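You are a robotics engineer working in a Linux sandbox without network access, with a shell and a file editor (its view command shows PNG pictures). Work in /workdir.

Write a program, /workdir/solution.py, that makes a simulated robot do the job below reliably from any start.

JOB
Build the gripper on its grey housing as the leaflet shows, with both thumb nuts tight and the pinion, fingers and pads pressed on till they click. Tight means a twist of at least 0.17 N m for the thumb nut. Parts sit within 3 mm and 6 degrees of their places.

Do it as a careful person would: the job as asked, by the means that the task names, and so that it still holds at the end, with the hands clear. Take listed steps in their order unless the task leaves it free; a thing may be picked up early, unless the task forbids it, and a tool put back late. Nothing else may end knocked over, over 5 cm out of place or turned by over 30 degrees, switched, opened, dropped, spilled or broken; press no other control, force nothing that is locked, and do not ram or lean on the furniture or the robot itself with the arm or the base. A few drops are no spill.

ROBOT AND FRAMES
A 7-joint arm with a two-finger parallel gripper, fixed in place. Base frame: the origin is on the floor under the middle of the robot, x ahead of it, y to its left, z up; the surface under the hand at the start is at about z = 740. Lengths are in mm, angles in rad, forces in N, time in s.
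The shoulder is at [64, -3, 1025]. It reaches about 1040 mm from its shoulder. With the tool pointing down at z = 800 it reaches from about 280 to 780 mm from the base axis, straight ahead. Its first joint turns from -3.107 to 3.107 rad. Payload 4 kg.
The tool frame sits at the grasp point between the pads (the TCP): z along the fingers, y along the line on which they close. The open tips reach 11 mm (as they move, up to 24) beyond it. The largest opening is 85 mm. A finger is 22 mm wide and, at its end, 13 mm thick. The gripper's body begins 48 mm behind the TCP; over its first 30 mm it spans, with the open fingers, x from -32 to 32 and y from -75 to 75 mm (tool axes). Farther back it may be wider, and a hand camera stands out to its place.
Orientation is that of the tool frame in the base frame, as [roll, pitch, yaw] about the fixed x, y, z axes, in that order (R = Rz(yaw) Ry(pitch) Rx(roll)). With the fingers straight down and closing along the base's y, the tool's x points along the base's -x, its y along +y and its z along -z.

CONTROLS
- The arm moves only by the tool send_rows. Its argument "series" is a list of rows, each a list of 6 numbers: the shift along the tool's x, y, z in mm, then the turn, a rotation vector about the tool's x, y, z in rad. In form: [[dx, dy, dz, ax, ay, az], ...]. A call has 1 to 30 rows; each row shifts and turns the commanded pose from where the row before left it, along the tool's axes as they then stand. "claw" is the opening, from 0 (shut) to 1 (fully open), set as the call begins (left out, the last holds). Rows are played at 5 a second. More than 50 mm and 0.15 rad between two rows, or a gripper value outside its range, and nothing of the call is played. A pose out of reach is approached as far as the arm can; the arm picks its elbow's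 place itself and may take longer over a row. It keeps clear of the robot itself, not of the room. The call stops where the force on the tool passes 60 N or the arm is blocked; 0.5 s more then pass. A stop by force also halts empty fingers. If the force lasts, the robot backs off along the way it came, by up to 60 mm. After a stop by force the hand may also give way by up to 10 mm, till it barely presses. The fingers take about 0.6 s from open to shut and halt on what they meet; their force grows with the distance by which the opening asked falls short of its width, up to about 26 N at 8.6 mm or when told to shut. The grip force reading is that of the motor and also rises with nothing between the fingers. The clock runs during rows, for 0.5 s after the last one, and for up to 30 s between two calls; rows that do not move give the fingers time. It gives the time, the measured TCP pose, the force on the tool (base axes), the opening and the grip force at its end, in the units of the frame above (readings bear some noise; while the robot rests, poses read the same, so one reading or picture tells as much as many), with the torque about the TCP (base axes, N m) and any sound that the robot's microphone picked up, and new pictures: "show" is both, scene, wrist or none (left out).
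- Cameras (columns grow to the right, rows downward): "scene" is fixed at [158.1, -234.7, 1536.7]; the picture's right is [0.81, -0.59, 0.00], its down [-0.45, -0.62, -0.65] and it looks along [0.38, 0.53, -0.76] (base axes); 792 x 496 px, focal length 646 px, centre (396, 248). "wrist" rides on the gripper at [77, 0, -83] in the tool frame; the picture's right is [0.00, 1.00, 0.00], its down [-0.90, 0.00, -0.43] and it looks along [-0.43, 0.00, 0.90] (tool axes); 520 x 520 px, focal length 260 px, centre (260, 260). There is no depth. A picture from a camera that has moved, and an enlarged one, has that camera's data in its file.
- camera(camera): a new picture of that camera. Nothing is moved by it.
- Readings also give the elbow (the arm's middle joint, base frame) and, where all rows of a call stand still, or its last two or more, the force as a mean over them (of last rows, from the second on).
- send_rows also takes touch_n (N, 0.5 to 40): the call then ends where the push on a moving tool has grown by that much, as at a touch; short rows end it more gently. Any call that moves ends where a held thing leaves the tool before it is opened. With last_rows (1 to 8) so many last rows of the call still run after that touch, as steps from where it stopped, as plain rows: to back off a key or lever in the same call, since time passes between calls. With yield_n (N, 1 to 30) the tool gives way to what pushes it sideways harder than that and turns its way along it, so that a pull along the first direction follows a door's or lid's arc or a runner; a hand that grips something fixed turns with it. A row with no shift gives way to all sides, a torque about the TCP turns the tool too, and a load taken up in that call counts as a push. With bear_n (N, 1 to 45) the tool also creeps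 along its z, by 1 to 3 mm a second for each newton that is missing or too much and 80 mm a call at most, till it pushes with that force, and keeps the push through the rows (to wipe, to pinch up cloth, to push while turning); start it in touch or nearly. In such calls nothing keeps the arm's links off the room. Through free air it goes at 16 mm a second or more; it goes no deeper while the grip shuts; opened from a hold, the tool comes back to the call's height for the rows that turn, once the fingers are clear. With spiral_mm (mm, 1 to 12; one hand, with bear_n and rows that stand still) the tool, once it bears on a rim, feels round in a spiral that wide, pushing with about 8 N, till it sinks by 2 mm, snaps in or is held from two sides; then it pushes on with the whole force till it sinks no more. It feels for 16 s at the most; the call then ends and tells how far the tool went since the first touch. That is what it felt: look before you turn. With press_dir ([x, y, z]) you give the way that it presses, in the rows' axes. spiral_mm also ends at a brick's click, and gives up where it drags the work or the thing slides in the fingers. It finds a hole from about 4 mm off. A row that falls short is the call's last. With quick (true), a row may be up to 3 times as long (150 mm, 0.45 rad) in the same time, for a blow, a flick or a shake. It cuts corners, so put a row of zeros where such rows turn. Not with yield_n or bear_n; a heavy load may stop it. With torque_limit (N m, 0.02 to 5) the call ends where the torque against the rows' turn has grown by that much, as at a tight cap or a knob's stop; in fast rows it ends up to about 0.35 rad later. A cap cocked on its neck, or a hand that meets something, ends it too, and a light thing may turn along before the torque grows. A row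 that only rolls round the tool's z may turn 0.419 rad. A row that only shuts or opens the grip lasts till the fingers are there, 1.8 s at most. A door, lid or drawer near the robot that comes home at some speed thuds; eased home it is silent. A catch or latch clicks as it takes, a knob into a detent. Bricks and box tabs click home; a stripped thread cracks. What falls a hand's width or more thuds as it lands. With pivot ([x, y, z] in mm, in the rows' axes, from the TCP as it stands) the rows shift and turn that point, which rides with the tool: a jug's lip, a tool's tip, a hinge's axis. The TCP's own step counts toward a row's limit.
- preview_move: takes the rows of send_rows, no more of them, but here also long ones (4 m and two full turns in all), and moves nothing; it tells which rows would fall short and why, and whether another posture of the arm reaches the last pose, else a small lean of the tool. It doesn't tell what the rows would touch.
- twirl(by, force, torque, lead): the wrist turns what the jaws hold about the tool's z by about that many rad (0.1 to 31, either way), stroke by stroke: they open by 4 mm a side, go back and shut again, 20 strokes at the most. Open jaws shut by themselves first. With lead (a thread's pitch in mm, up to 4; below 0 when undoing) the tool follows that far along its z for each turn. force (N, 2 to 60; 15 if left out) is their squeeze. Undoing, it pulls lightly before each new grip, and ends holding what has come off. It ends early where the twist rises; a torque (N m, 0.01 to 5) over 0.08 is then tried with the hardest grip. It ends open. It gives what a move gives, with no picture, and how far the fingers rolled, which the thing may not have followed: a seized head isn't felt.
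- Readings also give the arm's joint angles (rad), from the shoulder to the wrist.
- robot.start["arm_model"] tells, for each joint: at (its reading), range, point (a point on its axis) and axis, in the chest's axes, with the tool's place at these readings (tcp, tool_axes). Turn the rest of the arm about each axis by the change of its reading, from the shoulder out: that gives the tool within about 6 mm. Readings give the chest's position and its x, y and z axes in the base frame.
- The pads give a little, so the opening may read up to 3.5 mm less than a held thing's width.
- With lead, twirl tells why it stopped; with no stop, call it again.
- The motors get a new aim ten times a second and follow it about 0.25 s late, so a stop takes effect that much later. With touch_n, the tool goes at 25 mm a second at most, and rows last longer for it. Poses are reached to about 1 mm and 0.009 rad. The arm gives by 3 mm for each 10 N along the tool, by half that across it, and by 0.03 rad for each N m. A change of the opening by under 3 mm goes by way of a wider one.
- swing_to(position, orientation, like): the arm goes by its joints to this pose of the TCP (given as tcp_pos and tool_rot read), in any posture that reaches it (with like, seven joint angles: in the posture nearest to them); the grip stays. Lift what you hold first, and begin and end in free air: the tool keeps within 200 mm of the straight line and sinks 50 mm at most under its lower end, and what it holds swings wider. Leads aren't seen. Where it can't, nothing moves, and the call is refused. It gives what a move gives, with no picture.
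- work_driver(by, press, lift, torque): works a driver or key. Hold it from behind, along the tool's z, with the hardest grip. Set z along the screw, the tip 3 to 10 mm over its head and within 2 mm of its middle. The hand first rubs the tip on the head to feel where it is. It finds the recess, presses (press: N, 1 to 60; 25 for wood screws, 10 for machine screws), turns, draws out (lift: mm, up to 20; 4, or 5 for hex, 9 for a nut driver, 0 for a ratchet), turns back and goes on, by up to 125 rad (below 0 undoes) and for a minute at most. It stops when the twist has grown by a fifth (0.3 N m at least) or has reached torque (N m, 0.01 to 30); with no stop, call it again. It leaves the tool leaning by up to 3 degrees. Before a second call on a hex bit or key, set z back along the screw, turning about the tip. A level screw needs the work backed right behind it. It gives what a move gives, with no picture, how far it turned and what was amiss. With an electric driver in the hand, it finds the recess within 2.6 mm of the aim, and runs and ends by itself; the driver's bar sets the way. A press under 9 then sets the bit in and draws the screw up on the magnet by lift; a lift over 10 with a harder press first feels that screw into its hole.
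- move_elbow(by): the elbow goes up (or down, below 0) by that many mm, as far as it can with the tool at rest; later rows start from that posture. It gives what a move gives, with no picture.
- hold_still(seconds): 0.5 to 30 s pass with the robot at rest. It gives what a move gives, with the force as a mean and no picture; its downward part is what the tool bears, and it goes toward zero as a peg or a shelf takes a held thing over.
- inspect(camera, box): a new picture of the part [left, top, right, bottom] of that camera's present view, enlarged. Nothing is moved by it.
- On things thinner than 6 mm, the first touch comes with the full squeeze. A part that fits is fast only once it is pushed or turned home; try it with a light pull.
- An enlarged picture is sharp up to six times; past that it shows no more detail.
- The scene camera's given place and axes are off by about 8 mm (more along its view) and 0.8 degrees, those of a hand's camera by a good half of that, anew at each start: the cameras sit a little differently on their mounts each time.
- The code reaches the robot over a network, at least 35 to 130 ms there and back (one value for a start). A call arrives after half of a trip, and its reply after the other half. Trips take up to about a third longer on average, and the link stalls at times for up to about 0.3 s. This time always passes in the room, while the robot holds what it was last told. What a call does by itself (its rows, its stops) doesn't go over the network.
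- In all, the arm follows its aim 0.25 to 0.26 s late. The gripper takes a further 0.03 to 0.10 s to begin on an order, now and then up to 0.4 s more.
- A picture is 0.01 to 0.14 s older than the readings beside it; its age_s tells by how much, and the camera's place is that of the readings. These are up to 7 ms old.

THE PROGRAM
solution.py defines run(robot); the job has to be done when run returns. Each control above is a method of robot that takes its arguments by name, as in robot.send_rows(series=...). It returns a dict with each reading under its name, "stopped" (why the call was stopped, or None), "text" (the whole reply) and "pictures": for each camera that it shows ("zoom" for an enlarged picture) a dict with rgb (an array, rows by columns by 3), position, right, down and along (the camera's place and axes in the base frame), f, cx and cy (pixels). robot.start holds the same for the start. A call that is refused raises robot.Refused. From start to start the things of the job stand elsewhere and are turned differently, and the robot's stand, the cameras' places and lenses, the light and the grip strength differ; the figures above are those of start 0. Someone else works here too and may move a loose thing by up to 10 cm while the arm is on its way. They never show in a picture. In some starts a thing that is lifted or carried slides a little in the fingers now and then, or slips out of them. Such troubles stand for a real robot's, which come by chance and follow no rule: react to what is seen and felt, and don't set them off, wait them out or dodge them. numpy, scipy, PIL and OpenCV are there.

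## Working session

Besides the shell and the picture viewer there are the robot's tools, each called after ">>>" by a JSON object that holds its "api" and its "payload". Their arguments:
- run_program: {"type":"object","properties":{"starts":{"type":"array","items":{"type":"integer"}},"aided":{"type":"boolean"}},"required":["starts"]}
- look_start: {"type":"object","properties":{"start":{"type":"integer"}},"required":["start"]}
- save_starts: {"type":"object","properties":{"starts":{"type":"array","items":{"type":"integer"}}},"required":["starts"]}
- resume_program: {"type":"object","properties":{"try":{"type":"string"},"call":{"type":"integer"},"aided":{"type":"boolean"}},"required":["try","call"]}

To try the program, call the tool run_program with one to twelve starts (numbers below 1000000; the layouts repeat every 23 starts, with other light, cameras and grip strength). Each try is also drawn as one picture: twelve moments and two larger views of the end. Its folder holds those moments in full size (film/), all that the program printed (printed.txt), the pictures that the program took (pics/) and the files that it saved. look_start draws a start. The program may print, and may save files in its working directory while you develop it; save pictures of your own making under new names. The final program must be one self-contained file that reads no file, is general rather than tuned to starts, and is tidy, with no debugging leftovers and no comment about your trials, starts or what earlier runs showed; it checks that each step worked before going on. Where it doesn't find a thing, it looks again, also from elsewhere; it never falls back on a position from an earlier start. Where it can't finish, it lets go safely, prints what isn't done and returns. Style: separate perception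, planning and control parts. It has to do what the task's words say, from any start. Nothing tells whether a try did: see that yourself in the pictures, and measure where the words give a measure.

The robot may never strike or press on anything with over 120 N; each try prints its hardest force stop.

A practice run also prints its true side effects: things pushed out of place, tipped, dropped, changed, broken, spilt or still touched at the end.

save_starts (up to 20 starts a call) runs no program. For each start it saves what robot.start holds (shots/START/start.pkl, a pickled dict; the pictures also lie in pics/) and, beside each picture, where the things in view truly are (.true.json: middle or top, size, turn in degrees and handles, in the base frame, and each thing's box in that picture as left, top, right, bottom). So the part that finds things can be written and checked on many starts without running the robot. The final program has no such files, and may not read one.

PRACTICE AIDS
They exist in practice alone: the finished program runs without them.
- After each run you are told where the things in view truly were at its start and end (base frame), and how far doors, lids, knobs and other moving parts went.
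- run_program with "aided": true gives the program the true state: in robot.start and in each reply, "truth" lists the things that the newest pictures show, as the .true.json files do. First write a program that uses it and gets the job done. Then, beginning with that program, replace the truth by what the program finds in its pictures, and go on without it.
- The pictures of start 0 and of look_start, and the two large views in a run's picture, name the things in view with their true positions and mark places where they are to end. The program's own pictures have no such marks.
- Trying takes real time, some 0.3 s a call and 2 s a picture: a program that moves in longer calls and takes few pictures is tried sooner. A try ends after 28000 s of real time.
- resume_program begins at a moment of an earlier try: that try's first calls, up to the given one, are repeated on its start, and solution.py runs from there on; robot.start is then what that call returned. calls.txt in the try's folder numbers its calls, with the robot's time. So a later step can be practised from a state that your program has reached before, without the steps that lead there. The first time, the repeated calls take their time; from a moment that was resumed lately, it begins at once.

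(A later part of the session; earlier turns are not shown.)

>>> {"api": "run_program", "payload": {"starts": [24,32,45,40]}}

```text
start 24: the program ran to its end; ended at 1272 s after 437 calls; force stops 0; side effects: none; picture: runs/023_start24/film.png
truly, at the start (base frame, mm): servo middle [449.0, 433.0, 764.0], turned 36.0 degrees; slotted cover middle [580.0, 420.0, 744.0], turned -45.0 degrees; toothed rack middle [336.0, 344.0, 757.0], turned -172.0 degrees; toothed rack middle [662.0, 160.0, 757.0], turned -12.0 degrees; pinion middle [561.0, 239.0, 749.0], turned 39.0 degrees; gripper finger middle [379.0, 518.0, 783.0], turned -48.0 degrees; rubber pad middle [503.0, 521.0, 752.0], turned 58.0 degrees; thumb nut middle [487.0, 140.0, 747.0], turned -179.0 degrees; gripper finger middle [613.0, 490.0, 783.0], turned 42.0 degrees; sensor pad middle [710.0, 397.0, 752.0], turned -132.0 degrees; thumb nut middle [580.0, 59.0, 747.0], turned -176.0 degrees
truly, at the end (base frame, mm): servo middle [525.0, 355.0, 790.0], turned -46.0 degrees; slotted cover middle [532.0, 348.0, 819.0], turned -45.0 degrees; toothed rack middle [524.0, 340.0, 821.0], turned -45.0 degrees; toothed rack middle [540.0, 355.0, 821.0], turned 135.0 degrees; pinion middle [532.0, 348.0, 816.0], turned -174.0 degrees; gripper finger middle [505.0, 374.0, 867.0], turned -45.0 degrees; rubber pad middle [505.0, 374.0, 904.0], turned 135.0 degrees; thumb nut middle [588.0, 291.0, 830.0], turned -118.0 degrees; gripper finger middle [559.0, 321.0, 867.0], turned 135.0 degrees; sensor pad middle [559.0, 321.0, 904.0], turned -45.0 degrees; thumb nut middle [475.0, 404.0, 830.0], turned -89.0 degrees; leaflet middle [801.0, 571.0, 873.0], turned -44.0 degrees

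  looked 0.1s unsure: []
  confirm rubber pad 0.71/0.64/0.75 ([0.03, 0.61, 0.0], [-0.0, -0.0, -0.018]) d075_confirm_rubber_pad
  fitting rubber pad 0.0s (16.3, 30, 27, 0.12, [0.0, 0.0, 0.0])
    #417 send_1 claw=0.356 t=1228 p=[499.1, 515.6, 898.4] F=[0.12, -0.16, 0.33] M=-0.01 o=30.4 j3=0.02 j7=0.01
    #418 swing  t=1233 p=[502.2, 521.4, 879.8] F=[0.8, 0.0, 0.0] M=-0.05 o=30.4 j3=0.03 j7=-1.41
    #419 send_3 touch_n=8 t=1237 p=[503.1, 521.0, 796.5] F=[0.1, 0.5, 0.1] M=0.04 o=30.0 j3=-0.00 j7=-1.42
  confirm rubber pad 0.90/1.00/1.00 ([0.25, -0.44, -0.0], [-0.0, -0.0, 0.005]) d076_confirm_rubber_pad
    #421 swing  t=1238 p=[503.0, 521.0, 796.5] F=[0.4, -0.5, 0.0] M=0.0 o=30.0 j3=-0.00 j7=-1.42
    #422 send_7 touch_n=5 t=1240 p=[503.0, 521.7, 769.3] F=[0.2, 1.1, -0.6] M=0.02 o=30.0 j3=0.00 j7=-1.42
    #423 send_1 claw=0 t=1242 p=[503.1, 521.7, 769.5] F=[0.41, 0.29, 0.14] M=-0.01 o=16.2 j3=0.00 j7=-1.42
    #424 send_2  t=1242 p=[502.8, 521.3, 794.3] F=[0.0, 0.1, 0.7] M=-0.01 o=16.2 j3=0.00 j7=-1.42
    #425 send_21  t=1247 p=[503.8, 374.0, 961.5] F=[0.2, -0.3, 0.4] M=0.0 o=16.2 j3=-0.28 j7=-0.04
    #426 swing  t=1249 p=[504.2, 374.9, 961.3] F=[0.8, -0.4, 0.1] M=0.03 o=16.2 j3=0.00 j7=0.09
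    #427 send_1 touch_n=8 t=1250 p=[504.1, 375.0, 949.3] F=[-0.7, -0.1, -0.3] M=0.05 o=16.2 j3=0.00 j7=0.09
  inhand rubber pad [('0.67/0.75/0.84', [-0.17, -0.18, -0.47], [-0.001, 0.0, 0.0]), ('0.80/0.79/0.83', [-0.33, -0.22, -0.01], [-0.001, 0.025, 0.0])] d077_hand_rubber_pad
    #429 swing  t=1251 p=[504.8, 375.0, 941.8] F=[-0.4, -0.7, -0.4] M=0.04 o=16.2 j3=0.00 j7=0.08
    #430 send_10 touch_n=3 t=1254 p=[505.5, 375.2, 921.2] F=[-0.1, 0.6, -0.3] M=-0.04 o=16.2 j3=0.00 j7=0.08 heard: snap stopped in row 10: TOUCH; t
  insert True ([-0.06, -0.48, -0.08], [-0.008, 0.002, -0.001]) ['snap']
    #431 send_1 claw=0.285 t=1255 p=[505.8, 375.2, 921.3] F=[0.12, 0.21, -0.3] M=0.01 o=24.2 j3=-0.00 j7=0.09
    #432 send_2  t=1256 p=[506.4, 375.8, 947.6] F=[0.1, 0.2, -1.6] M=-0.02 o=24.4 j3=-0.00 j7=0.08
== rubber pad (call 432, t=1256, cpu 34)
    #433 send_1  t=1257 p=[505.7, 375.5, 959.9] F=[-0.4, 0.2, 0.7] M=0.04 o=24.4 j3=-0.00 j7=0.08
    #434 swing  t=1262 p=[506.4, 373.8, 1000.0] F=[0.9, 0.4, 0.1] M=0.03 o=24.4 j3=-0.02 j7=1.56
    #436 swing  t=1272 p=[503.3, 376.3, 1000.0] F=[-0.2, -0.5, 0.1] M=-0.01 o=24.4 j3=0.01 j7=-1.56
  onseat rubber pad 0.97/0.99/1.00 views=2 off [0.61, -0.42, 0.58] [0.4, -0.1, 0.5] d078_seat_rubber_pad
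The gripper is built.
cpu 34.726215403

start 32: the program ran to its end; ended at 1206 s after 460 calls; force stops 0; side effects: none; picture: runs/023_start32/film.png
truly, at the start (base frame, mm): servo middle [481.0, 469.0, 764.0], turned -101.0 degrees; slotted cover middle [768.0, 317.0, 744.0], turned 99.0 degrees; toothed rack middle [581.0, 525.0, 757.0], turned 55.0 degrees; toothed rack middle [461.0, -60.0, 757.0], turned -105.0 degrees; pinion middle [681.0, 212.0, 749.0], turned -47.0 degrees; gripper finger middle [500.0, 211.0, 783.0], turned -35.0 degrees; rubber pad middle [522.0, 326.0, 752.0], turned -172.0 degrees; thumb nut middle [654.0, -155.0, 747.0], turned -32.0 degrees; gripper finger middle [671.0, 368.0, 783.0], turned 33.0 degrees; sensor pad middle [536.0, -65.0, 752.0], turned 117.0 degrees; thumb nut middle [544.0, 159.0, 747.0], turned 115.0 degrees
truly, at the end (base frame, mm): slotted cover middle [622.0, 170.0, 819.0], turned 90.0 degrees; toothed rack middle [611.0, 170.0, 821.0], turned -90.0 degrees; toothed rack middle [633.0, 171.0, 821.0], turned 90.0 degrees; pinion middle [622.0, 170.0, 816.0], turned -39.0 degrees; gripper finger middle [622.0, 208.0, 867.0], turned -90.0 degrees; rubber pad middle [622.0, 208.0, 904.0], turned 90.0 degrees; thumb nut middle [622.0, 90.0, 830.0], turned 42.0 degrees; gripper finger middle [622.0, 133.0, 867.0], turned -90.0 degrees; sensor pad middle [622.0, 133.0, 904.0], turned 90.0 degrees; thumb nut middle [622.0, 250.0, 830.0], turned -169.0 degrees; leaflet middle [960.0, 191.0, 873.0], turned -94.0 degrees
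j7=0.00
  looked 0.1s unsure: []
  confirm rubber pad 0.75/0.66/0.78 ([0.3, 0.62, 0.0], [0.0, 0.0, -0.017]) d093_confirm_rubber_pad
  fitting rubber pad 0.0s (16.3, 30, 27, 0.07, [0.0, 0.0, 0.0])
    #440 send_1 claw=0.356 t=1163 p=[515.6, 318.5, 902.0] F=[-0.29, 0.15, 0.19] M=0.02 o=29.9 j3=-0.01 j7=-0.00
    #441 swing  t=1167 p=[521.6, 326.6, 881.1] F=[0.1, 0.2, 0.0] M=-0.01 o=29.9 j3=-0.04 j7=1.06
    #442 send_3 touch_n=8 t=1171 p=[523.5, 325.3, 797.0] F=[0.2, 0.1, 0.1] M=0.02 o=29.9 j3=-0.03 j7=1.07
  confirm rubber pad 0.99/1.00/1.00 ([-0.04, -0.07, -0.0], [-0.0, -0.0, -0.005]) d094_confirm_rubber_pad
    #444 swing  t=1172 p=[522.5, 325.9, 797.0] F=[-1.2, 0.0, -0.6] M=0.01 o=29.9 j3=-0.01 j7=1.08
    #445 send_7 touch_n=5 t=1174 p=[521.7, 325.7, 770.8] F=[0.0, -0.2, 0.6] M=0.02 o=29.9 j3=-0.01 j7=1.08
    #446 send_1 claw=0 t=1175 p=[521.7, 325.6, 770.8] F=[-0.27, 0.03, -0.07] M=0.0 o=15.9 j3=-0.01 j7=1.08
    #447 send_2  t=1176 p=[521.8, 325.7, 794.7] F=[0.4, 0.3, 0.3] M=0.03 o=15.9 j3=-0.01 j7=1.07
    #448 send_20  t=1181 p=[621.5, 208.0, 963.3] F=[-0.8, 0.5, 0.8] M=-0.03 o=15.9 j3=0.42 j7=-0.17
    #449 swing  t=1183 p=[621.6, 208.4, 963.4] F=[0.5, -0.4, 1.1] M=-0.01 o=15.9 j3=0.01 j7=-0.34
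    #450 send_1 touch_n=8 t=1184 p=[621.9, 208.4, 950.8] F=[-0.6, -0.2, 0.1] M=0.0 o=15.9 j3=0.01 j7=-0.34
  inhand rubber pad [('0.79/0.90/0.84', [-0.07, -0.16, 0.23], [-0.0, 0.0, 0.0]), ('0.91/0.93/0.84', [-0.11, -0.16, 0.52], [-0.0, 0.023, 0.0])] d095_hand_rubber_pad
    #452 swing  t=1185 p=[622.0, 208.1, 944.6] F=[0.0, 0.6, -0.1] M=0.0 o=15.9 j3=0.01 j7=-0.34
    #453 send_11 touch_n=3 t=1188 p=[622.7, 208.4, 923.2] F=[-0.3, -0.3, -0.1] M=-0.02 o=15.9 j3=0.01 j7=-0.34 heard: snap stopped in row 11: TOUCH; t
  insert True ([-0.21, 0.82, -0.12], [0.007, 0.0, 0.002]) ['snap']
    #454 send_1 claw=0.281 t=1190 p=[621.8, 208.1, 923.3] F=[-0.06, -0.18, -0.02] M=-0.03 o=24.3 j3=0.01 j7=-0.34
    #455 send_2  t=1191 p=[622.6, 207.6, 948.4] F=[-1.2, 0.4, 0.2] M=-0.02 o=24.3 j3=0.01 j7=-0.34
== rubber pad (call 455, t=1191, cpu 83)
    #456 send_1  t=1192 p=[622.1, 208.5, 959.6] F=[0.0, 0.2, -0.2] M=-0.01 o=24.3 j3=0.01 j7=-0.34
    #457 swing  t=1196 p=[619.0, 211.8, 1003.5] F=[0.1, 0.4, 0.5] M=0.05 o=24.3 j3=0.04 j7=-1.56
    #459 swing  t=1206 p=[625.9, 205.8, 1003.2] F=[0.0, -0.7, 1.1] M=0.02 o=24.3 j3=-0.02 j7=1.57
  onseat rubber pad 0.97/0.99/1.00 views=2 off [-0.4, -0.41, 0.62] [0.3, -0.1, 0.0] d096_seat_rubber_pad
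The gripper is built.
cpu 82.923600221

start 45: the program ran to its end; ended at 1166 s after 442 calls; force stops 0; side effects: none; picture: runs/023_start45/film.png
truly, at the start (base frame, mm): servo middle [466.0, 66.0, 764.0], turned -50.0 degrees; slotted cover middle [765.0, -463.0, 744.0], turned 90.0 degrees; toothed rack middle [701.0, 112.0, 757.0], turned 14.0 degrees; toothed rack middle [512.0, -559.0, 757.0], turned -4.0 degrees; pinion middle [711.0, 11.0, 749.0], turned -49.0 degrees; gripper finger middle [708.0, -330.0, 783.0], turned 17.0 degrees; rubber pad middle [644.0, -79.0, 752.0], turned -45.0 degrees; thumb nut middle [426.0, -439.0, 747.0], turned -34.0 degrees; gripper finger middle [473.0, -260.0, 783.0], turned -82.0 degrees; sensor pad middle [773.0, -136.0, 752.0], turned -141.0 degrees; thumb nut middle [581.0, -497.0, 747.0], turned 5.0 degrees
truly, at the end (base frame, mm): servo middle [622.0, -220.0, 790.0], turned -90.0 degrees; slotted cover middle [622.0, -230.0, 819.0], turned -90.0 degrees; toothed rack middle [612.0, -230.0, 821.0], turned -90.0 degrees; pinion middle [622.0, -230.0, 816.0], turned -64.0 degrees; gripper finger middle [622.0, -192.0, 867.0], turned 90.0 degrees; rubber pad middle [622.0, -192.0, 904.0], turned -90.0 degrees; thumb nut middle [622.0, -150.0, 830.0], turned 55.0 degrees; gripper finger middle [622.0, -268.0, 867.0], turned -90.0 degrees; sensor pad middle [622.0, -268.0, 904.0], turned -90.0 degrees; thumb nut middle [622.0, -310.0, 830.0], turned 56.0 degrees; leaflet middle [952.0, -255.0, 873.0], turned -91.0 degrees
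oked 0.1s unsure: []
  confirm rubber pad 0.96/0.98/0.80 ([-0.05, -0.37, -0.0], [-0.0, -0.0, -0.006]) d073_confirm_rubber_pad
  fitting rubber pad 0.0s (16.3, 30, 27, 0.05, [0.0, 0.0, 0.0])
    #422 send_1 claw=0.356 t=1126 p=[633.4, -80.0, 894.1] F=[0.1, -0.15, -0.11] M=-0.01 o=29.8 j3=0.01 j7=0.02
    #423 swing  t=1130 p=[645.5, -79.1, 880.0] F=[0.0, -0.1, -0.1] M=0.01 o=29.8 j3=-0.02 j7=0.90
    #424 send_3 touch_n=8 t=1134 p=[645.1, -78.4, 795.1] F=[-0.6, -0.3, -0.1] M=-0.01 o=29.8 j3=-0.02 j7=0.90
  confirm rubber pad 0.91/1.00/1.00 ([0.4, -0.09, -0.0], [-0.0, 0.0, 0.001]) d074_confirm_rubber_pad
    #426 swing  t=1134 p=[645.5, -79.4, 797.0] F=[0.5, -0.3, -0.8] M=0.01 o=29.8 j3=-0.03 j7=0.90
    #427 send_7 touch_n=5 t=1137 p=[645.3, -79.2, 768.3] F=[0.6, 0.4, -0.5] M=-0.03 o=29.8 j3=-0.03 j7=0.90
    #428 send_1 claw=0 t=1138 p=[645.2, -79.1, 768.1] F=[0.05, 0.21, 0.1] M=-0.01 o=16.2 j3=-0.03 j7=0.90
    #429 send_2  t=1139 p=[643.5, -79.3, 794.0] F=[0.0, 0.3, 0.0] M=0.02 o=16.2 j3=-0.03 j7=0.90
    #430 send_15  t=1142 p=[623.0, -190.5, 959.3] F=[-0.8, 0.4, 0.2] M=-0.01 o=16.2 j3=0.17 j7=0.41
    #431 swing  t=1144 p=[622.4, -191.7, 960.1] F=[-0.3, 0.2, 0.4] M=0.02 o=16.2 j3=0.03 j7=0.34
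    #432 send_1 touch_n=8 t=1145 p=[621.4, -191.1, 948.0] F=[0.2, 0.7, -0.3] M=0.01 o=16.2 j3=0.03 j7=0.34
  inhand rubber pad [('0.69/0.80/0.84', [-0.14, -0.21, -0.44], [-0.0, -0.0, 0.0]), ('0.82/0.96/0.68', [-0.72, 0.01, 0.11], [0.0, -0.011, -0.0])] d075_hand_rubber_pad
    #434 swing  t=1146 p=[623.5, -191.1, 941.7] F=[-0.8, -0.4, -0.2] M=-0.01 o=16.2 j3=0.03 j7=0.34
    #435 send_11 touch_n=3 t=1149 p=[623.4, -191.8, 920.5] F=[-0.9, -0.1, -0.3] M=0.04 o=16.2 j3=0.03 j7=0.34 heard: snap stopped in row 11: TOUCH; t
  insert True ([-0.68, -0.62, 0.08], [0.002, 0.003, -0.002]) ['snap']
    #436 send_1 claw=0.285 t=1150 p=[623.4, -191.8, 920.3] F=[-0.39, -0.07, 0.12] M=-0.02 o=24.0 j3=0.03 j7=0.34
    #437 send_2  t=1151 p=[623.5, -192.8, 946.3] F=[0.1, -0.5, -0.6] M=0.02 o=24.0 j3=0.03 j7=0.34
== rubber pad (call 437, t=1151, cpu 33)
    #438 send_1  t=1152 p=[622.2, -191.8, 969.2] F=[0.3, 0.3, 0.2] M=0.0 o=24.0 j3=0.03 j7=0.34
    #439 swing  t=1156 p=[622.9, -198.9, 995.0] F=[0.1, 0.3, -0.7] M=0.01 o=24.0 j3=-0.03 j7=1.57
    #441 swing  t=1166 p=[623.5, -185.0, 995.8] F=[0.6, -0.3, -0.2] M=0.0 o=24.0 j3=0.04 j7=-1.56
  onseat rubber pad 0.98/1.00/1.00 views=2 off [-0.35, 0.43, -0.57] [-0.1, -0.2, -0.1] d076_seat_rubber_pad
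The gripper is built.
cpu 33.55613361

start 40: the program ran to its end; ended at 1040 s after 353 calls; force stops 0; side effects: none; picture: runs/023_start40/film.png
truly, at the start (base frame, mm): servo middle [403.0, 338.0, 764.0], turned -83.0 degrees; slotted cover middle [681.0, 214.0, 744.0], turned 98.0 degrees; toothed rack middle [544.0, 413.0, 757.0], turned 98.0 degrees; toothed rack middle [440.0, 27.0, 757.0], turned 14.0 degrees; pinion middle [542.0, 315.0, 749.0], turned 157.0 degrees; gripper finger middle [495.0, 192.0, 783.0], turned 50.0 degrees; rubber pad middle [415.0, 261.0, 752.0], turned 117.0 degrees; thumb nut middle [713.0, -111.0, 747.0], turned -13.0 degrees; gripper finger middle [676.0, 53.0, 783.0], turned -50.0 degrees; sensor pad middle [577.0, 7.0, 752.0], turned 159.0 degrees; thumb nut middle [534.0, -57.0, 747.0], turned -168.0 degrees
truly, at the end (base frame, mm): servo middle [572.0, 180.0, 790.0], turned -90.0 degrees; slotted cover middle [572.0, 169.0, 819.0], turned 90.0 degrees; toothed rack middle [562.0, 170.0, 821.0], turned -90.0 degrees; toothed rack middle [582.0, 170.0, 821.0], turned 90.0 degrees; pinion middle [572.0, 170.0, 816.0], turned 115.0 degrees; gripper finger middle [572.0, 208.0, 867.0], turned -90.0 degrees; rubber pad middle [572.0, 208.0, 904.0], turned 90.0 degrees; thumb nut middle [572.0, 250.0, 830.0], turned 57.0 degrees; gripper finger middle [572.0, 132.0, 867.0], turned -90.0 degrees; sensor pad middle [572.0, 132.0, 904.0], turned 90.0 degrees; thumb nut middle [572.0, 90.0, 830.0], turned -113.0 degrees; leaflet middle [897.0, 81.0, 873.0], turned -91.0 degrees
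01
  looked 0.1s unsure: []
  confirm rubber pad 0.85/0.97/0.69 ([-0.03, -0.92, -0.0], [-0.0, -0.0, 0.042]) d061_confirm_rubber_pad
  fitting rubber pad 0.1s (16.3, 30, 27, 0.0, [0.0, 0.0, 0.0])
    #333 send_1 claw=0.356 t=1002 p=[408.4, 259.5, 909.8] F=[0.02, 0.07, -0.06] M=0.0 o=30.1 j3=-0.02 j7=-0.01
    #334 swing  t=1003 p=[413.9, 261.5, 880.2] F=[-1.0, 0.2, 0.3] M=0.01 o=30.1 j3=0.01 j7=-0.13
    #335 send_3 touch_n=8 t=1007 p=[414.9, 261.2, 796.5] F=[-0.8, 0.2, -0.4] M=-0.02 o=30.1 j3=0.01 j7=-0.12
  confirm rubber pad 0.87/0.98/1.00 ([-0.47, -0.01, -0.0], [-0.0, 0.0, -0.024]) d062_confirm_rubber_pad
    #337 swing  t=1008 p=[415.1, 261.1, 797.0] F=[0.7, 0.1, -0.1] M=0.01 o=30.1 j3=0.02 j7=-0.14
    #338 send_7 touch_n=5 t=1010 p=[414.7, 260.9, 769.2] F=[-0.1, 0.4, 0.1] M=0.0 o=30.1 j3=0.01 j7=-0.14
    #339 send_1 claw=0 t=1012 p=[414.7, 260.9, 769.3] F=[0.08, 0.23, 0.21] M=0.01 o=16.0 j3=0.01 j7=-0.14
    #340 send_2  t=1013 p=[414.7, 261.3, 795.4] F=[0.5, 0.2, 0.0] M=-0.01 o=16.0 j3=0.01 j7=-0.14
    #341 send_16  t=1016 p=[571.5, 208.0, 961.0] F=[-0.4, -0.4, 0.4] M=0.06 o=16.0 j3=0.15 j7=-0.31
    #342 swing  t=1018 p=[572.4, 208.4, 961.3] F=[0.2, 0.5, -0.4] M=-0.02 o=16.0 j3=0.01 j7=-0.38
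    #343 send_1 touch_n=8 t=1019 p=[572.2, 208.2, 948.7] F=[0.7, -0.4, -1.0] M=0.0 o=16.0 j3=0.01 j7=-0.38
  inhand rubber pad [('0.76/0.87/0.84', [-0.02, -0.15, 0.08], [-0.0, 0.0, -0.0]), ('0.86/0.86/0.84', [0.1, -0.16, 0.13], [-0.0, 0.018, -0.0])] d063_hand_rubber_pad
    #345 swing  t=1020 p=[572.2, 208.2, 942.0] F=[0.0, -0.3, -0.5] M=-0.01 o=16.0 j3=0.01 j7=-0.38
    #346 send_10 touch_n=3 t=1023 p=[572.4, 208.3, 921.9] F=[-0.7, -0.6, -0.5] M=-0.02 o=16.0 j3=0.01 j7=-0.38 heard: snap stopped in row 10: TOUCH; t
  insert True ([0.16, 0.1, 0.62], [0.004, 0.002, -0.003]) ['snap']
    #347 send_1 claw=0.282 t=1024 p=[572.5, 208.7, 922.4] F=[0.13, 0.24, 0.02] M=0.01 o=24.2 j3=0.01 j7=-0.38
    #348 send_2  t=1025 p=[572.4, 208.4, 947.7] F=[1.3, -0.4, 0.8] M=0.01 o=24.2 j3=0.01 j7=-0.38
== rubber pad (call 348, t=1025, cpu 30)
    #349 send_1  t=1026 p=[572.4, 208.3, 960.0] F=[0.2, 0.2, -0.3] M=0.0 o=24.2 j3=0.01 j7=-0.38
    #350 swing  t=1030 p=[574.0, 210.3, 1011.4] F=[0.2, 0.9, -0.2] M=-0.02 o=24.2 j3=0.03 j7=-1.56
    #352 swing  t=1040 p=[570.9, 206.7, 1011.1] F=[-0.1, -0.3, -0.3] M=-0.01 o=24.2 j3=-0.06 j7=1.55
  onseat rubber pad 0.62/0.44/1.00 views=2 off [-0.38, 0.65, 1.93] [-0.3, -0.1, 0.4] d064_seat_rubber_pad
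The gripper is built.
cpu 29.991941792
```

```bash
cd /workdir; for r in 023_start24 023_start32 023_start45 023_start40; do echo "#### $r"; grep -E "^==|Trouble|shifting|insert|twirl|onseat|left the" runs/$r/printed.txt | cut -c1-190; done
```

```text
#### 023_start24
== servo (call 39, t=63, cpu 14)
  shifting servo 0.6s (39.8, 54, 1.93, 'tilt', 14, 14, 'esc', [0.0, 0.0, 0.0], ([244.21, 454.22, 739.9], [0.0, 0.0, 2.749]))
== cover (call 57, t=100, cpu 15)
  shifting cover 1.6s (19.5, 26, 5.92, 'tilt', 14, 14, 'esc', [0.0, 0.0, 0.0], ([80.02, 564.84, 739.9], [-0.0, -0.0, -1.571]))
== servo (call 77, t=138, cpu 17)
  insert True ([-0.11, 0.09, 0.01], [-0.002, -0.003, -0.006]) []
== servo (call 98, t=177, cpu 18)
  onseat servo 0.93/0.98/0.74 views=2 off [-0.2, 0.17, -0.21] [-0.0, -0.1, -0.5] d027_seat_servo
== pinion (call 103, t=189, cpu 18)
  insert True ([-0.2, -0.15, 0.01], [0.002, -0.0, 0.002]) ['snap']
== pinion (call 124, t=231, cpu 20)
  onseat pinion 0.89/0.93/1.00 views=2 off [0.27, -0.01, -0.29] [-0.1, -0.1, 0.5] d031_seat_pinion
== blue rack (call 129, t=247, cpu 21)
  insert True ([0.08, 0.25, 0.06], [0.002, -0.001, 0.001]) []
== blue rack (call 148, t=287, cpu 22)
  onseat blue rack 0.90/0.95/0.80 views=2 off [0.44, -0.4, 0.58] [-0.1, 0.0, 0.0] d035_seat_blue_rack
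== red rack (call 153, t=303, cpu 23)
  onseat pinion 0.79/0.76/0.94 views=2 off [0.14, 0.01, -0.22] [-0.0, -0.0, 1.1] d036_seat_pinion
  insert True ([-0.01, 0.38, 0.19], [-0.002, -0.0, -0.003]) []
== red rack (call 176, t=355, cpu 24)
  onseat red rack 0.85/0.90/0.81 views=2 off [0.56, 0.2, 0.68] [-0.1, -0.1, -0.2] d040_seat_red_rack
== cover (call 181, t=371, cpu 25)
  insert True ([-0.05, -0.01, 0.19], [0.004, 0.001, 0.002]) []
== cover (call 201, t=408, cpu 26)
  onseat cover 0.80/0.85/0.94 views=2 off [0.11, -0.2, -0.01] [-0.1, -0.2, -0.0] d044_seat_cover
== thumb nut at the blue end (call 206, t=420, cpu 26)
  insert True ([-0.11, -0.52, 4.84], [0.006, -0.01, -3.005]) []
== thumb nut at the blue end (call 228, t=458, cpu 26)
    #235 twirl by=31 torque=0.26 lead=1 t=536 p=[588.3, 291.3, 850.8] F=[0.03, -0.16, 0.14] M=-0.03 o=37.6 j3=0.68 j7=-2.88 fingers rolled: 17.104 strokes: 6
    #236 twirl by=19.3 torque=0.26 lead=1 t=607 p=[588.9, 291.7, 847.9] F=[-0.1, 0.06, -0.25] M=0.01 o=37.3 j3=0.66 j7=-2.90 fingers rolled: 15.708 strokes: 6
    #237 twirl by=6 torque=0.26 lead=1 t=640 p=[588.1, 291.3, 846.8] F=[-0.18, -0.12, -0.19] M=0.02 o=36.6 j3=0.05 j7=-0.64 fingers rolled: 2.199 strokes: 4 stopped: the twist at the wrist r
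    #238 twirl by=1.5 torque=0.26 lead=1 t=656 p=[588.6, 291.0, 846.7] F=[0.08, 0.05, 0.18] M=0.04 o=36.4 j3=0.24 j7=-1.33 fingers rolled: 1.501 strokes: 2
    #239 twirl by=1.5 torque=0.26 lead=1 t=664 p=[588.6, 291.7, 846.7] F=[0.21, 0.02, -0.01] M=-0.01 o=36.7 j3=0.60 j7=-2.65 fingers rolled: 1.501 strokes: 2
    #240 twirl by=1.5 torque=0.26 lead=1 t=682 p=[588.2, 291.6, 846.8] F=[-0.3, -0.1, -0.32] M=-0.01 o=38.1 j3=0.36 j7=-1.77 fingers rolled: 0.017 strokes: 2 stopped: the twist at the wrist 
  onseat thumb nut at the blue end 0.85/0.86/1.00 views=2 off [0.31, 0.31, 0.98] [-0.0, 0.0, -0.0] d048_seat_thumb_nut_a
== thumb nut at the red end (call 246, t=696, cpu 27)
  insert True ([0.02, -0.3, 5.26], [-0.001, -0.006, -3.007]) []
== thumb nut at the red end (call 268, t=734, cpu 27)
    #275 twirl by=31 torque=0.26 lead=1 t=811 p=[475.1, 404.5, 851.2] F=[0.05, -0.28, 0.05] M=0.02 o=37.5 j3=0.71 j7=-3.01 fingers rolled: 17.279 strokes: 6
    #276 twirl by=21.8 torque=0.26 lead=1 t=882 p=[474.9, 404.3, 850.5] F=[0.05, -0.1, -0.18] M=-0.01 o=37.2 j3=0.64 j7=-2.88 fingers rolled: 15.533 strokes: 6
    #277 twirl by=6.27 torque=0.26 lead=1 t=908 p=[475.2, 404.4, 850.0] F=[-0.19, -0.17, -0.01] M=0.02 o=35.9 j3=0.26 j7=-1.56 fingers rolled: 2.443 strokes: 3 stopped: the twist at the wris
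    #278 twirl by=1.5 torque=0.26 lead=1 t=924 p=[475.4, 404.6, 850.1] F=[-0.02, 0.29, -0.13] M=0.01 o=37.3 j3=0.62 j7=-2.85 fingers rolled: 1.501 strokes: 3
    #279 twirl by=1.5 torque=0.26 lead=1 t=959 p=[475.3, 403.6, 850.5] F=[0.21, 0.29, -0.06] M=-0.01 o=38.4 j3=0.43 j7=-2.16 fingers rolled: 1.065 strokes: 4 stopped: the twist at the wrist 
  onseat thumb nut at the red end 0.91/0.91/1.00 views=2 off [0.26, 0.07, 0.96] [-0.0, -0.1, 0.0] d052_seat_thumb_nut_a
== blue finger (call 285, t=974, cpu 28)
  onseat blue rack 0.84/0.96/0.16 views=2 off [0.66, -0.48, -0.09] [-0.0, -0.0, 0.2] d053_seat_blue_rack
== blue finger (call 292, t=991, cpu 29)
  shifting blue finger 0.4s (22, 36, 1.74, 'tilt', 7, 7, 'esc', [0.0, 0.0, 0.0], ([266.67, 444.44, 739.9], [0.0, 0.0, 1.178]))
== blue finger (call 307, t=1015, cpu 29)
  insert True ([0.19, -0.0, 0.97], [0.001, 0.002, 0.001]) ['snap']
== blue finger (call 327, t=1045, cpu 30)
  onseat blue finger 0.83/0.96/0.83 views=2 off [0.56, -0.43, 0.35] [-0.1, -0.0, -0.1] d060_seat_blue_finger
== red finger (call 332, t=1061, cpu 30)
  onseat red rack 0.88/0.91/0.14 views=2 off [0.31, 0.35, -0.43] [-0.1, -0.1, 0.3] d061_seat_red_rack
  insert True ([0.62, 0.49, 1.19], [0.0, -0.002, -0.005]) ['snap']
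== red finger (call 357, t=1101, cpu 31)
  onseat red finger 0.87/0.91/0.82 views=2 off [0.03, -0.22, 0.48] [-0.0, 0.0, -0.0] d065_seat_red_finger
== sensor pad (call 362, t=1117, cpu 32)
  onseat blue finger 0.85/0.92/0.83 views=2 off [0.55, -0.6, 0.88] [-0.0, -0.0, 0.3] d066_seat_blue_finger
== sensor pad (call 369, t=1135, cpu 32)
  shifting sensor pad 0.5s (31, 45, 1.1, 'tilt', 14, 14, 'esc', [0.0, 0.0, 0.0], ([514.0, 184.3, 739.9], [0.0, 0.0, 0.393]))
== sensor pad (call 384, t=1160, cpu 33)
  insert True ([-0.07, 0.12, -0.24], [-0.004, -0.0, -0.003]) ['snap']
== sensor pad (call 404, t=1194, cpu 33)
  onseat sensor pad 0.99/1.00/1.00 views=2 off [0.86, 0.43, 0.06] [0.3, -0.1, 0.4] d073_seat_sensor_pad
== rubber pad (call 409, t=1210, cpu 34)
  onseat red finger 0.90/0.96/0.83 views=2 off [-0.01, -0.24, 0.45] [-0.0, -0.0, -0.1] d074_seat_red_finger
  insert True ([-0.06, -0.48, -0.08], [-0.008, 0.002, -0.001]) ['snap']
== rubber pad (call 432, t=1256, cpu 34)
  onseat rubber pad 0.97/0.99/1.00 views=2 off [0.61, -0.42, 0.58] [0.4, -0.1, 0.5] d078_seat_rubber_pad
#### 023_start32
== servo (call 55, t=83, cpu 17)
  insert True ([-0.11, 0.25, -0.04], [0.0, -0.003, -0.001]) []
== servo (call 126, t=208, cpu 65)
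  onseat servo 0.91/0.96/0.74 views=2 off [-0.08, 0.33, 0.12] [0.0, -0.1, -0.0] d045_seat_servo
== pinion (call 131, t=221, cpu 66)
  insert True ([0.16, 0.24, 0.82], [0.001, 0.003, -0.001]) ['snap']
== pinion (call 150, t=249, cpu 67)
  onseat pinion 0.90/0.92/1.00 views=2 off [-0.22, 0.22, -0.17] [-0.0, -0.0, -0.1] d049_seat_pinion
== blue rack (call 155, t=265, cpu 67)
  insert True ([0.34, 0.01, -0.0], [0.002, -0.001, 0.002]) []
== blue rack (call 175, t=306, cpu 68)
  onseat blue rack 0.90/0.91/0.79 views=2 off [-0.57, 0.03, 0.19] [-0.0, -0.0, 0.0] d053_seat_blue_rack
== red rack (call 180, t=318, cpu 69)
  onseat pinion 0.91/0.92/0.95 views=2 off [-0.34, 0.35, -0.05] [-0.0, -0.1, 0.0] d054_seat_pinion
  insert True ([-0.01, 0.2, 0.25], [0.003, -0.002, 0.0]) []
== red rack (call 203, t=368, cpu 71)
  onseat red rack 0.90/0.96/0.80 views=2 off [-0.71, 0.25, 0.06] [0.0, -0.1, 0.2] d058_seat_red_rack
== cover (call 208, t=383, cpu 71)
== cover (call 211, t=389, cpu 72)
  shifting cover 0.9s (19.5, 49, 7.74, 'tilt', 24, 24, 'esc', [0.0, 0.0, 0.0], ([420.69, 498.02, 740.38], [0.0, 0.0, 0.785]))
  shifting cover 0.7s (19.5, 49, 7.74, 'tilt', 24, 24, 'esc', [0.0, 0.0, 0.0], ([385.57, 366.1, 740.38], [0.0, 0.0, 0.0]))
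== cover (call 226, t=422, cpu 74)
  insert True ([-0.33, 0.71, 0.08], [0.001, -0.0, -0.003]) []
== cover (call 246, t=455, cpu 74)
  onseat cover 0.91/0.92/0.89 views=2 off [0.46, -0.28, -0.05] [0.0, 0.0, -0.1] d065_seat_cover
== thumb nut at the blue end (call 251, t=467, cpu 75)
  insert True ([-0.08, -0.1, 5.77], [-0.002, 0.002, -2.999]) []
== thumb nut at the blue end (call 273, t=505, cpu 75)
    #280 twirl by=31 torque=0.26 lead=1 t=582 p=[622.1, 89.9, 851.1] F=[0.12, 0.08, 0.05] M=-0.02 o=36.6 j3=0.81 j7=-2.94 fingers rolled: 17.279 strokes: 6
    #281 twirl by=24.9 torque=0.26 lead=1 t=652 p=[622.5, 90.2, 849.9] F=[-0.14, 0.03, 0.1] M=0.0 o=36.6 j3=0.76 j7=-2.82 fingers rolled: 15.533 strokes: 6
    #282 twirl by=9.42 torque=0.26 lead=1 t=679 p=[622.1, 89.8, 849.4] F=[0.13, 0.03, 0.12] M=-0.01 o=36.6 j3=0.44 j7=-1.66 fingers rolled: 2.548 strokes: 3 stopped: the twist at the wrist r
    #283 twirl by=1.5 torque=0.26 lead=1 t=691 p=[622.0, 89.7, 849.6] F=[-0.02, 0.01, -0.09] M=0.01 o=36.1 j3=0.45 j7=-1.70 fingers rolled: 0.017 strokes: 2 stopped: the twist at the wrist r
  onseat thumb nut at the blue end 0.85/0.86/1.00 views=2 off [0.08, -0.01, 0.54] [0.0, -0.1, 0.0] d069_seat_thumb_nut_a
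== thumb nut at the red end (call 289, t=704, cpu 76)
  insert True ([-0.65, -0.19, 6.35], [-0.011, -0.008, -2.997]) []
== thumb nut at the red end (call 311, t=743, cpu 77)
    #318 twirl by=31 torque=0.26 lead=1 t=821 p=[621.8, 250.7, 853.3] F=[0.12, -0.21, 0.1] M=0.03 o=38.2 j3=0.68 j7=-2.90 fingers rolled: 17.104 strokes: 6
    #319 twirl by=28.8 torque=0.26 lead=1 t=892 p=[621.8, 250.1, 851.7] F=[0.03, 0.13, 0.0] M=0.01 o=37.4 j3=0.62 j7=-2.77 fingers rolled: 15.533 strokes: 6
    #320 twirl by=13.3 torque=0.26 lead=1 t=919 p=[621.6, 251.0, 852.0] F=[0.2, -0.02, 0.12] M=0.0 o=37.9 j3=0.39 j7=-1.87 fingers rolled: 2.862 strokes: 3 stopped: the twist at the wrist ro
    #321 twirl by=1.5 torque=0.26 lead=1 t=930 p=[621.9, 250.7, 852.4] F=[0.21, 0.31, 0.09] M=0.04 o=36.8 j3=0.41 j7=-1.93 fingers rolled: 0.017 strokes: 2 stopped: the twist at the wrist ro
  onseat thumb nut at the red end 0.81/0.81/1.00 views=2 off [0.07, -0.01, 0.9] [0.1, -0.1, 0.0] d073_seat_thumb_nut_a
== blue finger (call 327, t=943, cpu 77)
  onseat blue rack 0.82/0.93/0.16 views=2 off [-0.63, -0.55, -0.09] [-0.0, -0.1, 0.7] d074_seat_blue_rack
== blue finger (call 334, t=960, cpu 78)
  shifting blue finger 0.4s (22, 36, 1.74, 'tilt', 7, 7, 'esc', [0.0, 0.0, 0.0], ([385.57, 366.1, 740.38], [0.0, 0.0, 0.785]))
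== blue finger (call 349, t=984, cpu 78)
  insert True ([-0.13, 0.16, 0.12], [-0.001, -0.003, -0.005]) ['snap']
== blue finger (call 369, t=1015, cpu 79)
  onseat blue finger 0.75/0.84/0.83 views=2 off [-0.85, 0.47, 0.7] [-0.2, -0.1, -0.3] d081_seat_blue_finger
== red finger (call 374, t=1031, cpu 80)
  onseat red rack 0.89/0.89/0.15 views=2 off [-0.18, 0.98, 0.88] [0.0, -0.0, 1.1] d082_seat_red_rack
  insert True ([-0.2, 0.44, 1.07], [0.001, -0.002, 0.0]) ['snap']
== red finger (call 399, t=1071, cpu 81)
  onseat red finger 0.84/0.95/0.83 views=2 off [-0.18, -0.45, 0.69] [-0.0, 0.0, -0.3] d086_seat_red_finger
== sensor pad (call 404, t=1086, cpu 81)
  onseat blue finger 0.86/0.97/0.83 views=2 off [-0.53, 0.42, -0.47] [-0.1, -0.0, -0.2] d087_seat_blue_finger
  insert True ([0.42, 0.14, 0.76], [-0.001, 0.002, 0.004]) ['snap']
== sensor pad (call 427, t=1129, cpu 82)
  onseat sensor pad 0.99/1.00/1.00 views=2 off [-0.76, 0.44, 0.14] [0.1, -0.1, 0.1] d091_seat_sensor_pad
== rubber pad (call 432, t=1144, cpu 82)
  onseat red finger 0.75/0.83/0.83 views=2 off [-0.25, -0.59, 0.29] [-0.3, -0.0, -0.3] d092_seat_red_finger
  insert True ([-0.21, 0.82, -0.12], [0.007, 0.0, 0.002]) ['snap']
== rubber pad (call 455, t=1191, cpu 83)
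  onseat rubber pad 0.97/0.99/1.00 views=2 off [-0.4, -0.41, 0.62] [0.3, -0.1, 0.0] d096_seat_rubber_pad
#### 023_start45
== red finger (call 34, t=61, cpu 12)
  shifting red finger 0.4s (6, 20, 0.29, 'tilt', 7, 7, 'esc', [0.0, 0.0, 0.0], ([457.92, -118.06, 739.8], [0.0, 0.0, 1.178]))
== servo (call 52, t=89, cpu 13)
  insert True ([0.03, 0.47, -0.19], [0.004, 0.002, 0.003]) []
== servo (call 72, t=120, cpu 13)
  onseat servo 0.96/0.98/0.74 views=2 off [-0.45, 0.61, -0.88] [0.2, 0.2, -0.0] d019_seat_servo
== pinion (call 77, t=133, cpu 14)
  insert True ([-0.41, -0.29, 0.29], [-0.001, 0.0, 0.002]) ['snap']
== pinion (call 96, t=163, cpu 16)
  onseat pinion 0.88/0.92/1.00 views=2 off [-0.45, -0.48, -0.85] [0.0, -0.1, 0.1] d023_seat_pinion
== blue rack (call 100, t=178, cpu 16)
  insert True ([0.27, -0.65, 1.49], [0.001, 0.002, 0.0]) []
== blue rack (call 119, t=211, cpu 17)
  onseat blue rack 0.82/0.85/0.84 views=2 off [-0.81, -0.0, -0.33] [0.0, -0.1, -0.0] d027_seat_blue_rack
== red rack (call 124, t=226, cpu 18)
  onseat pinion 0.90/0.90/0.96 views=2 off [-0.39, -0.44, -0.91] [0.1, -0.1, 0.2] d028_seat_pinion
  insert True ([-0.42, -0.64, 0.4], [-0.001, 0.002, 0.003]) []
== red rack (call 147, t=273, cpu 19)
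  onseat red rack 0.79/0.89/0.85 views=2 off [-0.86, -0.21, -0.05] [-0.1, -0.1, 0.2] d032_seat_red_rack
== cover (call 152, t=288, cpu 20)
== cover (call 155, t=294, cpu 20)
  shifting cover 1.1s (19.5, 26, 7.94, 'tilt', 45, 45, 'esc', [0.0, 0.0, 0.0], ([543.74, 78.79, 739.8], [0.0, 0.0, -1.178]))
  shifting cover 1.0s (19.5, 26, 7.94, 'tilt', 45, 45, 'esc', [0.0, 0.0, 0.0], ([543.74, 78.79, 739.8], [0.0, 0.0, -1.178]))
== cover (call 171, t=334, cpu 22)
  insert True ([-0.21, 0.05, -0.22], [-0.0, 0.001, 0.004]) []
== cover (call 191, t=374, cpu 23)
  onseat cover 0.74/0.71/0.85 views=2 off [-0.48, 0.37, -0.7] [0.1, -0.1, 0.1] d039_seat_cover
== thumb nut at the blue end (call 196, t=387, cpu 23)
== thumb nut at the blue end (call 199, t=393, cpu 24)
  shifting thumb nut at the blue end 0.9s (24.6, 39, 0.32, 'tilt', 7, 7, 'esc', [0.0, 0.0, 0.0], ([496.31, -358.99, 739.8], [0.0, 0.0, 0.0]))
== thumb nut at the blue end (call 214, t=417, cpu 25)
  insert True ([-0.02, -0.01, 5.72], [0.001, -0.016, -2.997]) []
== thumb nut at the blue end (call 237, t=452, cpu 25)
    #244 twirl by=31 torque=0.26 lead=1 t=530 p=[621.6, -310.0, 852.7] F=[-0.02, 0.03, -0.55] M=0.0 o=36.8 j3=0.70 j7=-2.76 fingers rolled: 16.93 strokes: 6
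    #245 twirl by=25 torque=0.26 lead=1 t=601 p=[621.8, -309.6, 850.5] F=[0.0, -0.02, -0.19] M=0.01 o=36.8 j3=0.71 j7=-2.76 fingers rolled: 15.708 strokes: 6
    #246 twirl by=9.33 torque=0.26 lead=1 t=625 p=[622.0, -309.1, 850.4] F=[-0.17, 0.09, -0.13] M=-0.02 o=36.1 j3=0.33 j7=-1.06 fingers rolled: 2.077 strokes: 3 stopped: the twist at the wri
    #247 twirl by=1.5 torque=0.26 lead=1 t=636 p=[622.0, -309.5, 850.4] F=[-0.05, -0.09, -0.02] M=0.01 o=37.7 j3=0.33 j7=-1.09 fingers rolled: 0.017 strokes: 2 stopped: the twist at the wris
  onseat thumb nut at the blue end 0.90/0.98/1.00 views=2 off [0.02, 0.06, 0.11] [-0.0, -0.0, -0.0] d046_seat_thumb_nut_a
== thumb nut at the red end (call 253, t=650, cpu 26)
Trouble: the fingers did not close as planned on the thumb nut at the red end.
== thumb nut at the red end (call 266, t=670, cpu 26)
  insert True ([-0.33, 0.44, 6.19], [0.005, -0.002, -3.001]) []
== thumb nut at the red end (call 291, t=709, cpu 27)
    #298 twirl by=31 torque=0.26 lead=1 t=787 p=[621.7, -150.0, 852.2] F=[-0.09, -0.06, -0.08] M=-0.01 o=36.7 j3=0.85 j7=-2.94 fingers rolled: 17.279 strokes: 6
    #299 twirl by=27.6 torque=0.26 lead=1 t=855 p=[622.1, -149.7, 850.0] F=[0.03, -0.31, -0.13] M=-0.01 o=36.0 j3=0.82 j7=-2.80 fingers rolled: 15.533 strokes: 6
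    #300 twirl by=12.1 torque=0.26 lead=1 t=879 p=[621.8, -150.0, 849.5] F=[0.24, -0.16, 0.02] M=0.04 o=37.0 j3=0.40 j7=-1.23 fingers rolled: 2.077 strokes: 3 stopped: the twist at the wrist
    #301 twirl by=1.5 torque=0.26 lead=1 t=892 p=[621.8, -149.6, 849.5] F=[0.1, -0.12, 0.11] M=0.02 o=37.0 j3=0.51 j7=-1.63 fingers rolled: 0.384 strokes: 2 stopped: the twist at the wrist r
  onseat thumb nut at the red end 0.91/0.95/1.00 views=2 off [0.07, 0.05, 0.35] [-0.0, 0.0, -0.0] d053_seat_thumb_nut_a
== blue finger (call 307, t=907, cpu 27)
  onseat blue rack 0.87/0.94/0.16 views=2 off [-0.23, 0.25, -0.84] [-0.0, -0.1, -0.2] d054_seat_blue_rack
  insert True ([-0.04, -0.65, 0.76], [-0.003, -0.002, 0.004]) ['snap']
== blue finger (call 330, t=947, cpu 28)
  onseat blue finger 0.80/0.97/0.83 views=2 off [-0.27, 0.34, -0.09] [-0.0, 0.0, 0.3] d058_seat_blue_finger
== red finger (call 335, t=962, cpu 29)
  onseat red rack 0.86/0.88/0.17 views=2 off [-1.1, -0.02, -0.81] [-0.2, -0.1, 0.2] d059_seat_red_rack
  insert True ([-0.13, 0.04, -0.04], [0.001, 0.007, -0.004]) ['snap']
== red finger (call 361, t=1005, cpu 30)
  onseat red finger 0.82/0.98/0.83 views=2 off [-0.88, 0.23, -0.2] [-0.0, -0.1, 0.2] d063_seat_red_finger
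== sensor pad (call 366, t=1021, cpu 30)
  onseat blue finger 0.77/0.78/0.83 views=2 off [-0.28, 0.28, -0.6] [-0.1, -0.0, 0.2] d064_seat_blue_finger
== sensor pad (call 373, t=1038, cpu 31)
  shifting sensor pad 0.5s (16.3, 30, 0.28, 'tilt', 7, 7, 'esc', [0.0, 0.0, 0.0], ([549.73, -18.87, 739.8], [0.0, 0.0, 1.571]))
== sensor pad (call 388, t=1065, cpu 32)
  insert True ([-0.37, -0.63, 0.26], [0.002, 0.0, -0.003]) ['snap']
== sensor pad (call 408, t=1092, cpu 32)
  onseat sensor pad 0.96/0.98/1.00 views=2 off [-0.17, 0.51, -0.34] [-0.1, -0.1, 0.0] d071_seat_sensor_pad
== rubber pad (call 413, t=1107, cpu 33)
  onseat red finger 0.84/0.99/0.83 views=2 off [-0.74, 0.25, -0.77] [-0.0, -0.1, -0.0] d072_seat_red_finger
  insert True ([-0.68, -0.62, 0.08], [0.002, 0.003, -0.002]) ['snap']
== rubber pad (call 437, t=1151, cpu 33)
  onseat rubber pad 0.98/1.00/1.00 views=2 off [-0.35, 0.43, -0.57] [-0.1, -0.2, -0.1] d076_seat_rubber_pad
#### 023_start40
== servo (call 37, t=66, cpu 15)
  insert True ([-0.32, -0.02, 0.6], [-0.001, 0.003, 0.004]) []
== servo (call 56, t=97, cpu 15)
  onseat servo 0.87/0.92/0.74 views=2 off [-0.32, 0.14, 0.25] [0.0, 0.2, 0.4] d019_seat_servo
== pinion (call 61, t=110, cpu 15)
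  insert True ([0.3, -0.16, 0.36], [-0.0, -0.003, 0.003]) ['snap']
== pinion (call 80, t=142, cpu 17)
  onseat pinion 0.89/0.92/1.00 views=2 off [-0.06, 0.35, 0.94] [0.2, -0.1, 0.4] d023_seat_pinion
== blue rack (call 84, t=157, cpu 18)
  insert True ([-0.3, 0.06, 0.99], [-0.003, 0.0, -0.003]) []
== blue rack (call 103, t=192, cpu 19)
  onseat blue rack 0.77/0.81/0.79 views=2 off [0.45, -0.14, 1.16] [0.2, 0.1, -0.6] d027_seat_blue_rack
== red rack (call 108, t=208, cpu 19)
  onseat pinion 0.86/0.86/0.94 views=2 off [-0.03, 0.4, 0.74] [0.2, -0.1, 0.2] d028_seat_pinion
  insert True ([-0.74, 0.4, 0.61], [-0.0, 0.002, 0.001]) []
== red rack (call 132, t=260, cpu 21)
  onseat red rack 0.79/0.83/0.80 views=2 off [-0.51, 0.08, 1.14] [-0.1, -0.0, -0.1] d032_seat_red_rack
== cover (call 137, t=272, cpu 21)
  insert True ([-0.22, -0.1, 0.67], [0.001, 0.005, 0.003]) []
== cover (call 156, t=307, cpu 22)
  onseat cover 0.85/0.84/0.89 views=2 off [0.77, 0.26, 0.15] [0.1, -0.1, 0.3] d036_seat_cover
== thumb nut at the blue end (call 161, t=320, cpu 23)
  insert True ([0.86, -0.2, 4.82], [0.0, -0.005, -2.998]) []
== thumb nut at the blue end (call 183, t=357, cpu 23)
    #190 twirl by=31 torque=0.26 lead=1 t=435 p=[572.0, 90.2, 851.5] F=[0.02, 0.0, 0.15] M=0.04 o=37.8 j3=0.90 j7=-3.03 fingers rolled: 17.453 strokes: 6
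    #191 twirl by=18.8 torque=0.26 lead=1 t=506 p=[571.9, 90.0, 848.7] F=[-0.22, 0.1, -0.06] M=0.01 o=37.8 j3=0.84 j7=-2.90 fingers rolled: 15.533 strokes: 6
    #192 twirl by=6 torque=0.26 lead=1 t=532 p=[572.0, 90.0, 847.5] F=[-0.15, 0.28, 0.05] M=-0.03 o=37.8 j3=0.34 j7=-1.24 fingers rolled: 1.78 strokes: 3 stopped: the twist at the wrist rose
    #193 twirl by=1.5 torque=0.26 lead=1 t=543 p=[571.9, 90.3, 847.0] F=[-0.12, 0.04, 0.02] M=-0.01 o=35.5 j3=0.35 j7=-1.28 fingers rolled: 0.017 strokes: 2 stopped: the twist at the wrist r
  onseat thumb nut at the blue end 0.89/0.89/1.00 views=2 off [0.23, 0.08, 1.46] [0.0, -0.1, 0.0] d040_seat_thumb_nut_a
== thumb nut at the red end (call 199, t=556, cpu 23)
  insert True ([0.68, -0.12, 6.21], [-0.003, -0.005, -2.998]) []
== thumb nut at the red end (call 221, t=596, cpu 24)
    #228 twirl by=31 torque=0.26 lead=1 t=674 p=[572.3, 250.3, 853.1] F=[0.04, -0.2, -0.09] M=-0.01 o=36.1 j3=0.76 j7=-2.98 fingers rolled: 17.279 strokes: 6
    #229 twirl by=27.7 torque=0.26 lead=1 t=745 p=[572.0, 250.1, 851.9] F=[-0.21, 0.31, -0.19] M=0.01 o=37.0 j3=0.70 j7=-2.85 fingers rolled: 15.533 strokes: 6
    #230 twirl by=12.2 torque=0.26 lead=1 t=770 p=[571.9, 250.1, 851.9] F=[-0.19, -0.05, 0.13] M=0.0 o=36.1 j3=0.25 j7=-1.27 fingers rolled: 2.077 strokes: 3 stopped: the twist at the wrist 
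    #231 twirl by=1.5 torque=0.26 lead=1 t=781 p=[571.8, 250.2, 851.8] F=[0.06, -0.14, -0.15] M=-0.03 o=37.2 j3=0.25 j7=-1.27 fingers rolled: 0.017 strokes: 2 stopped: the twist at the wrist
  onseat thumb nut at the red end 0.85/0.85/1.00 views=2 off [-0.05, -0.03, 1.25] [0.0, -0.1, 0.0] d044_seat_thumb_nut_a
== blue finger (call 237, t=795, cpu 24)
  onseat blue rack 0.73/0.78/0.17 views=2 off [0.41, -0.49, 1.17] [0.1, 0.0, 0.4] d045_seat_blue_rack
  insert True ([0.39, 0.03, 0.77], [0.002, -0.002, 0.005]) ['snap']
== blue finger (call 260, t=835, cpu 25)
  onseat blue finger 0.72/0.79/0.83 views=2 off [0.03, -0.01, 1.02] [-0.4, 0.0, 0.5] d049_seat_blue_finger
== red finger (call 265, t=850, cpu 26)
  onseat red rack 0.71/0.77/0.15 views=2 off [-0.25, 0.99, 1.25] [-0.0, 0.1, 0.7] d050_seat_red_rack
  insert True ([0.29, -0.62, 0.32], [0.0, -0.004, -0.001]) ['snap']
== red finger (call 292, t=905, cpu 27)
  onseat red finger 0.74/0.82/0.84 views=2 off [-0.25, 0.53, 1.55] [-0.1, -0.1, 0.0] d054_seat_red_finger
== sensor pad (call 297, t=920, cpu 28)
  onseat blue finger 0.76/0.85/0.83 views=2 off [-0.05, 0.08, 0.92] [-0.4, -0.0, 0.2] d055_seat_blue_finger
  insert True ([-0.48, 0.44, 1.15], [0.002, -0.0, 0.004]) ['snap']
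== sensor pad (call 320, t=966, cpu 29)
  onseat sensor pad 0.77/0.74/1.00 views=2 off [0.2, -0.05, 1.13] [-0.1, 0.0, 0.5] d059_seat_sensor_pad
== rubber pad (call 325, t=982, cpu 29)
  onseat red finger 0.74/0.83/0.83 views=2 off [-0.24, 0.64, 1.45] [-0.1, 0.0, -0.2] d060_seat_red_finger
  insert True ([0.16, 0.1, 0.62], [0.004, 0.002, -0.003]) ['snap']
== rubber pad (call 348, t=1025, cpu 30)
  onseat rubber pad 0.62/0.44/1.00 views=2 off [-0.38, 0.65, 1.93] [-0.3, -0.1, 0.4] d064_seat_rubber_pad
```

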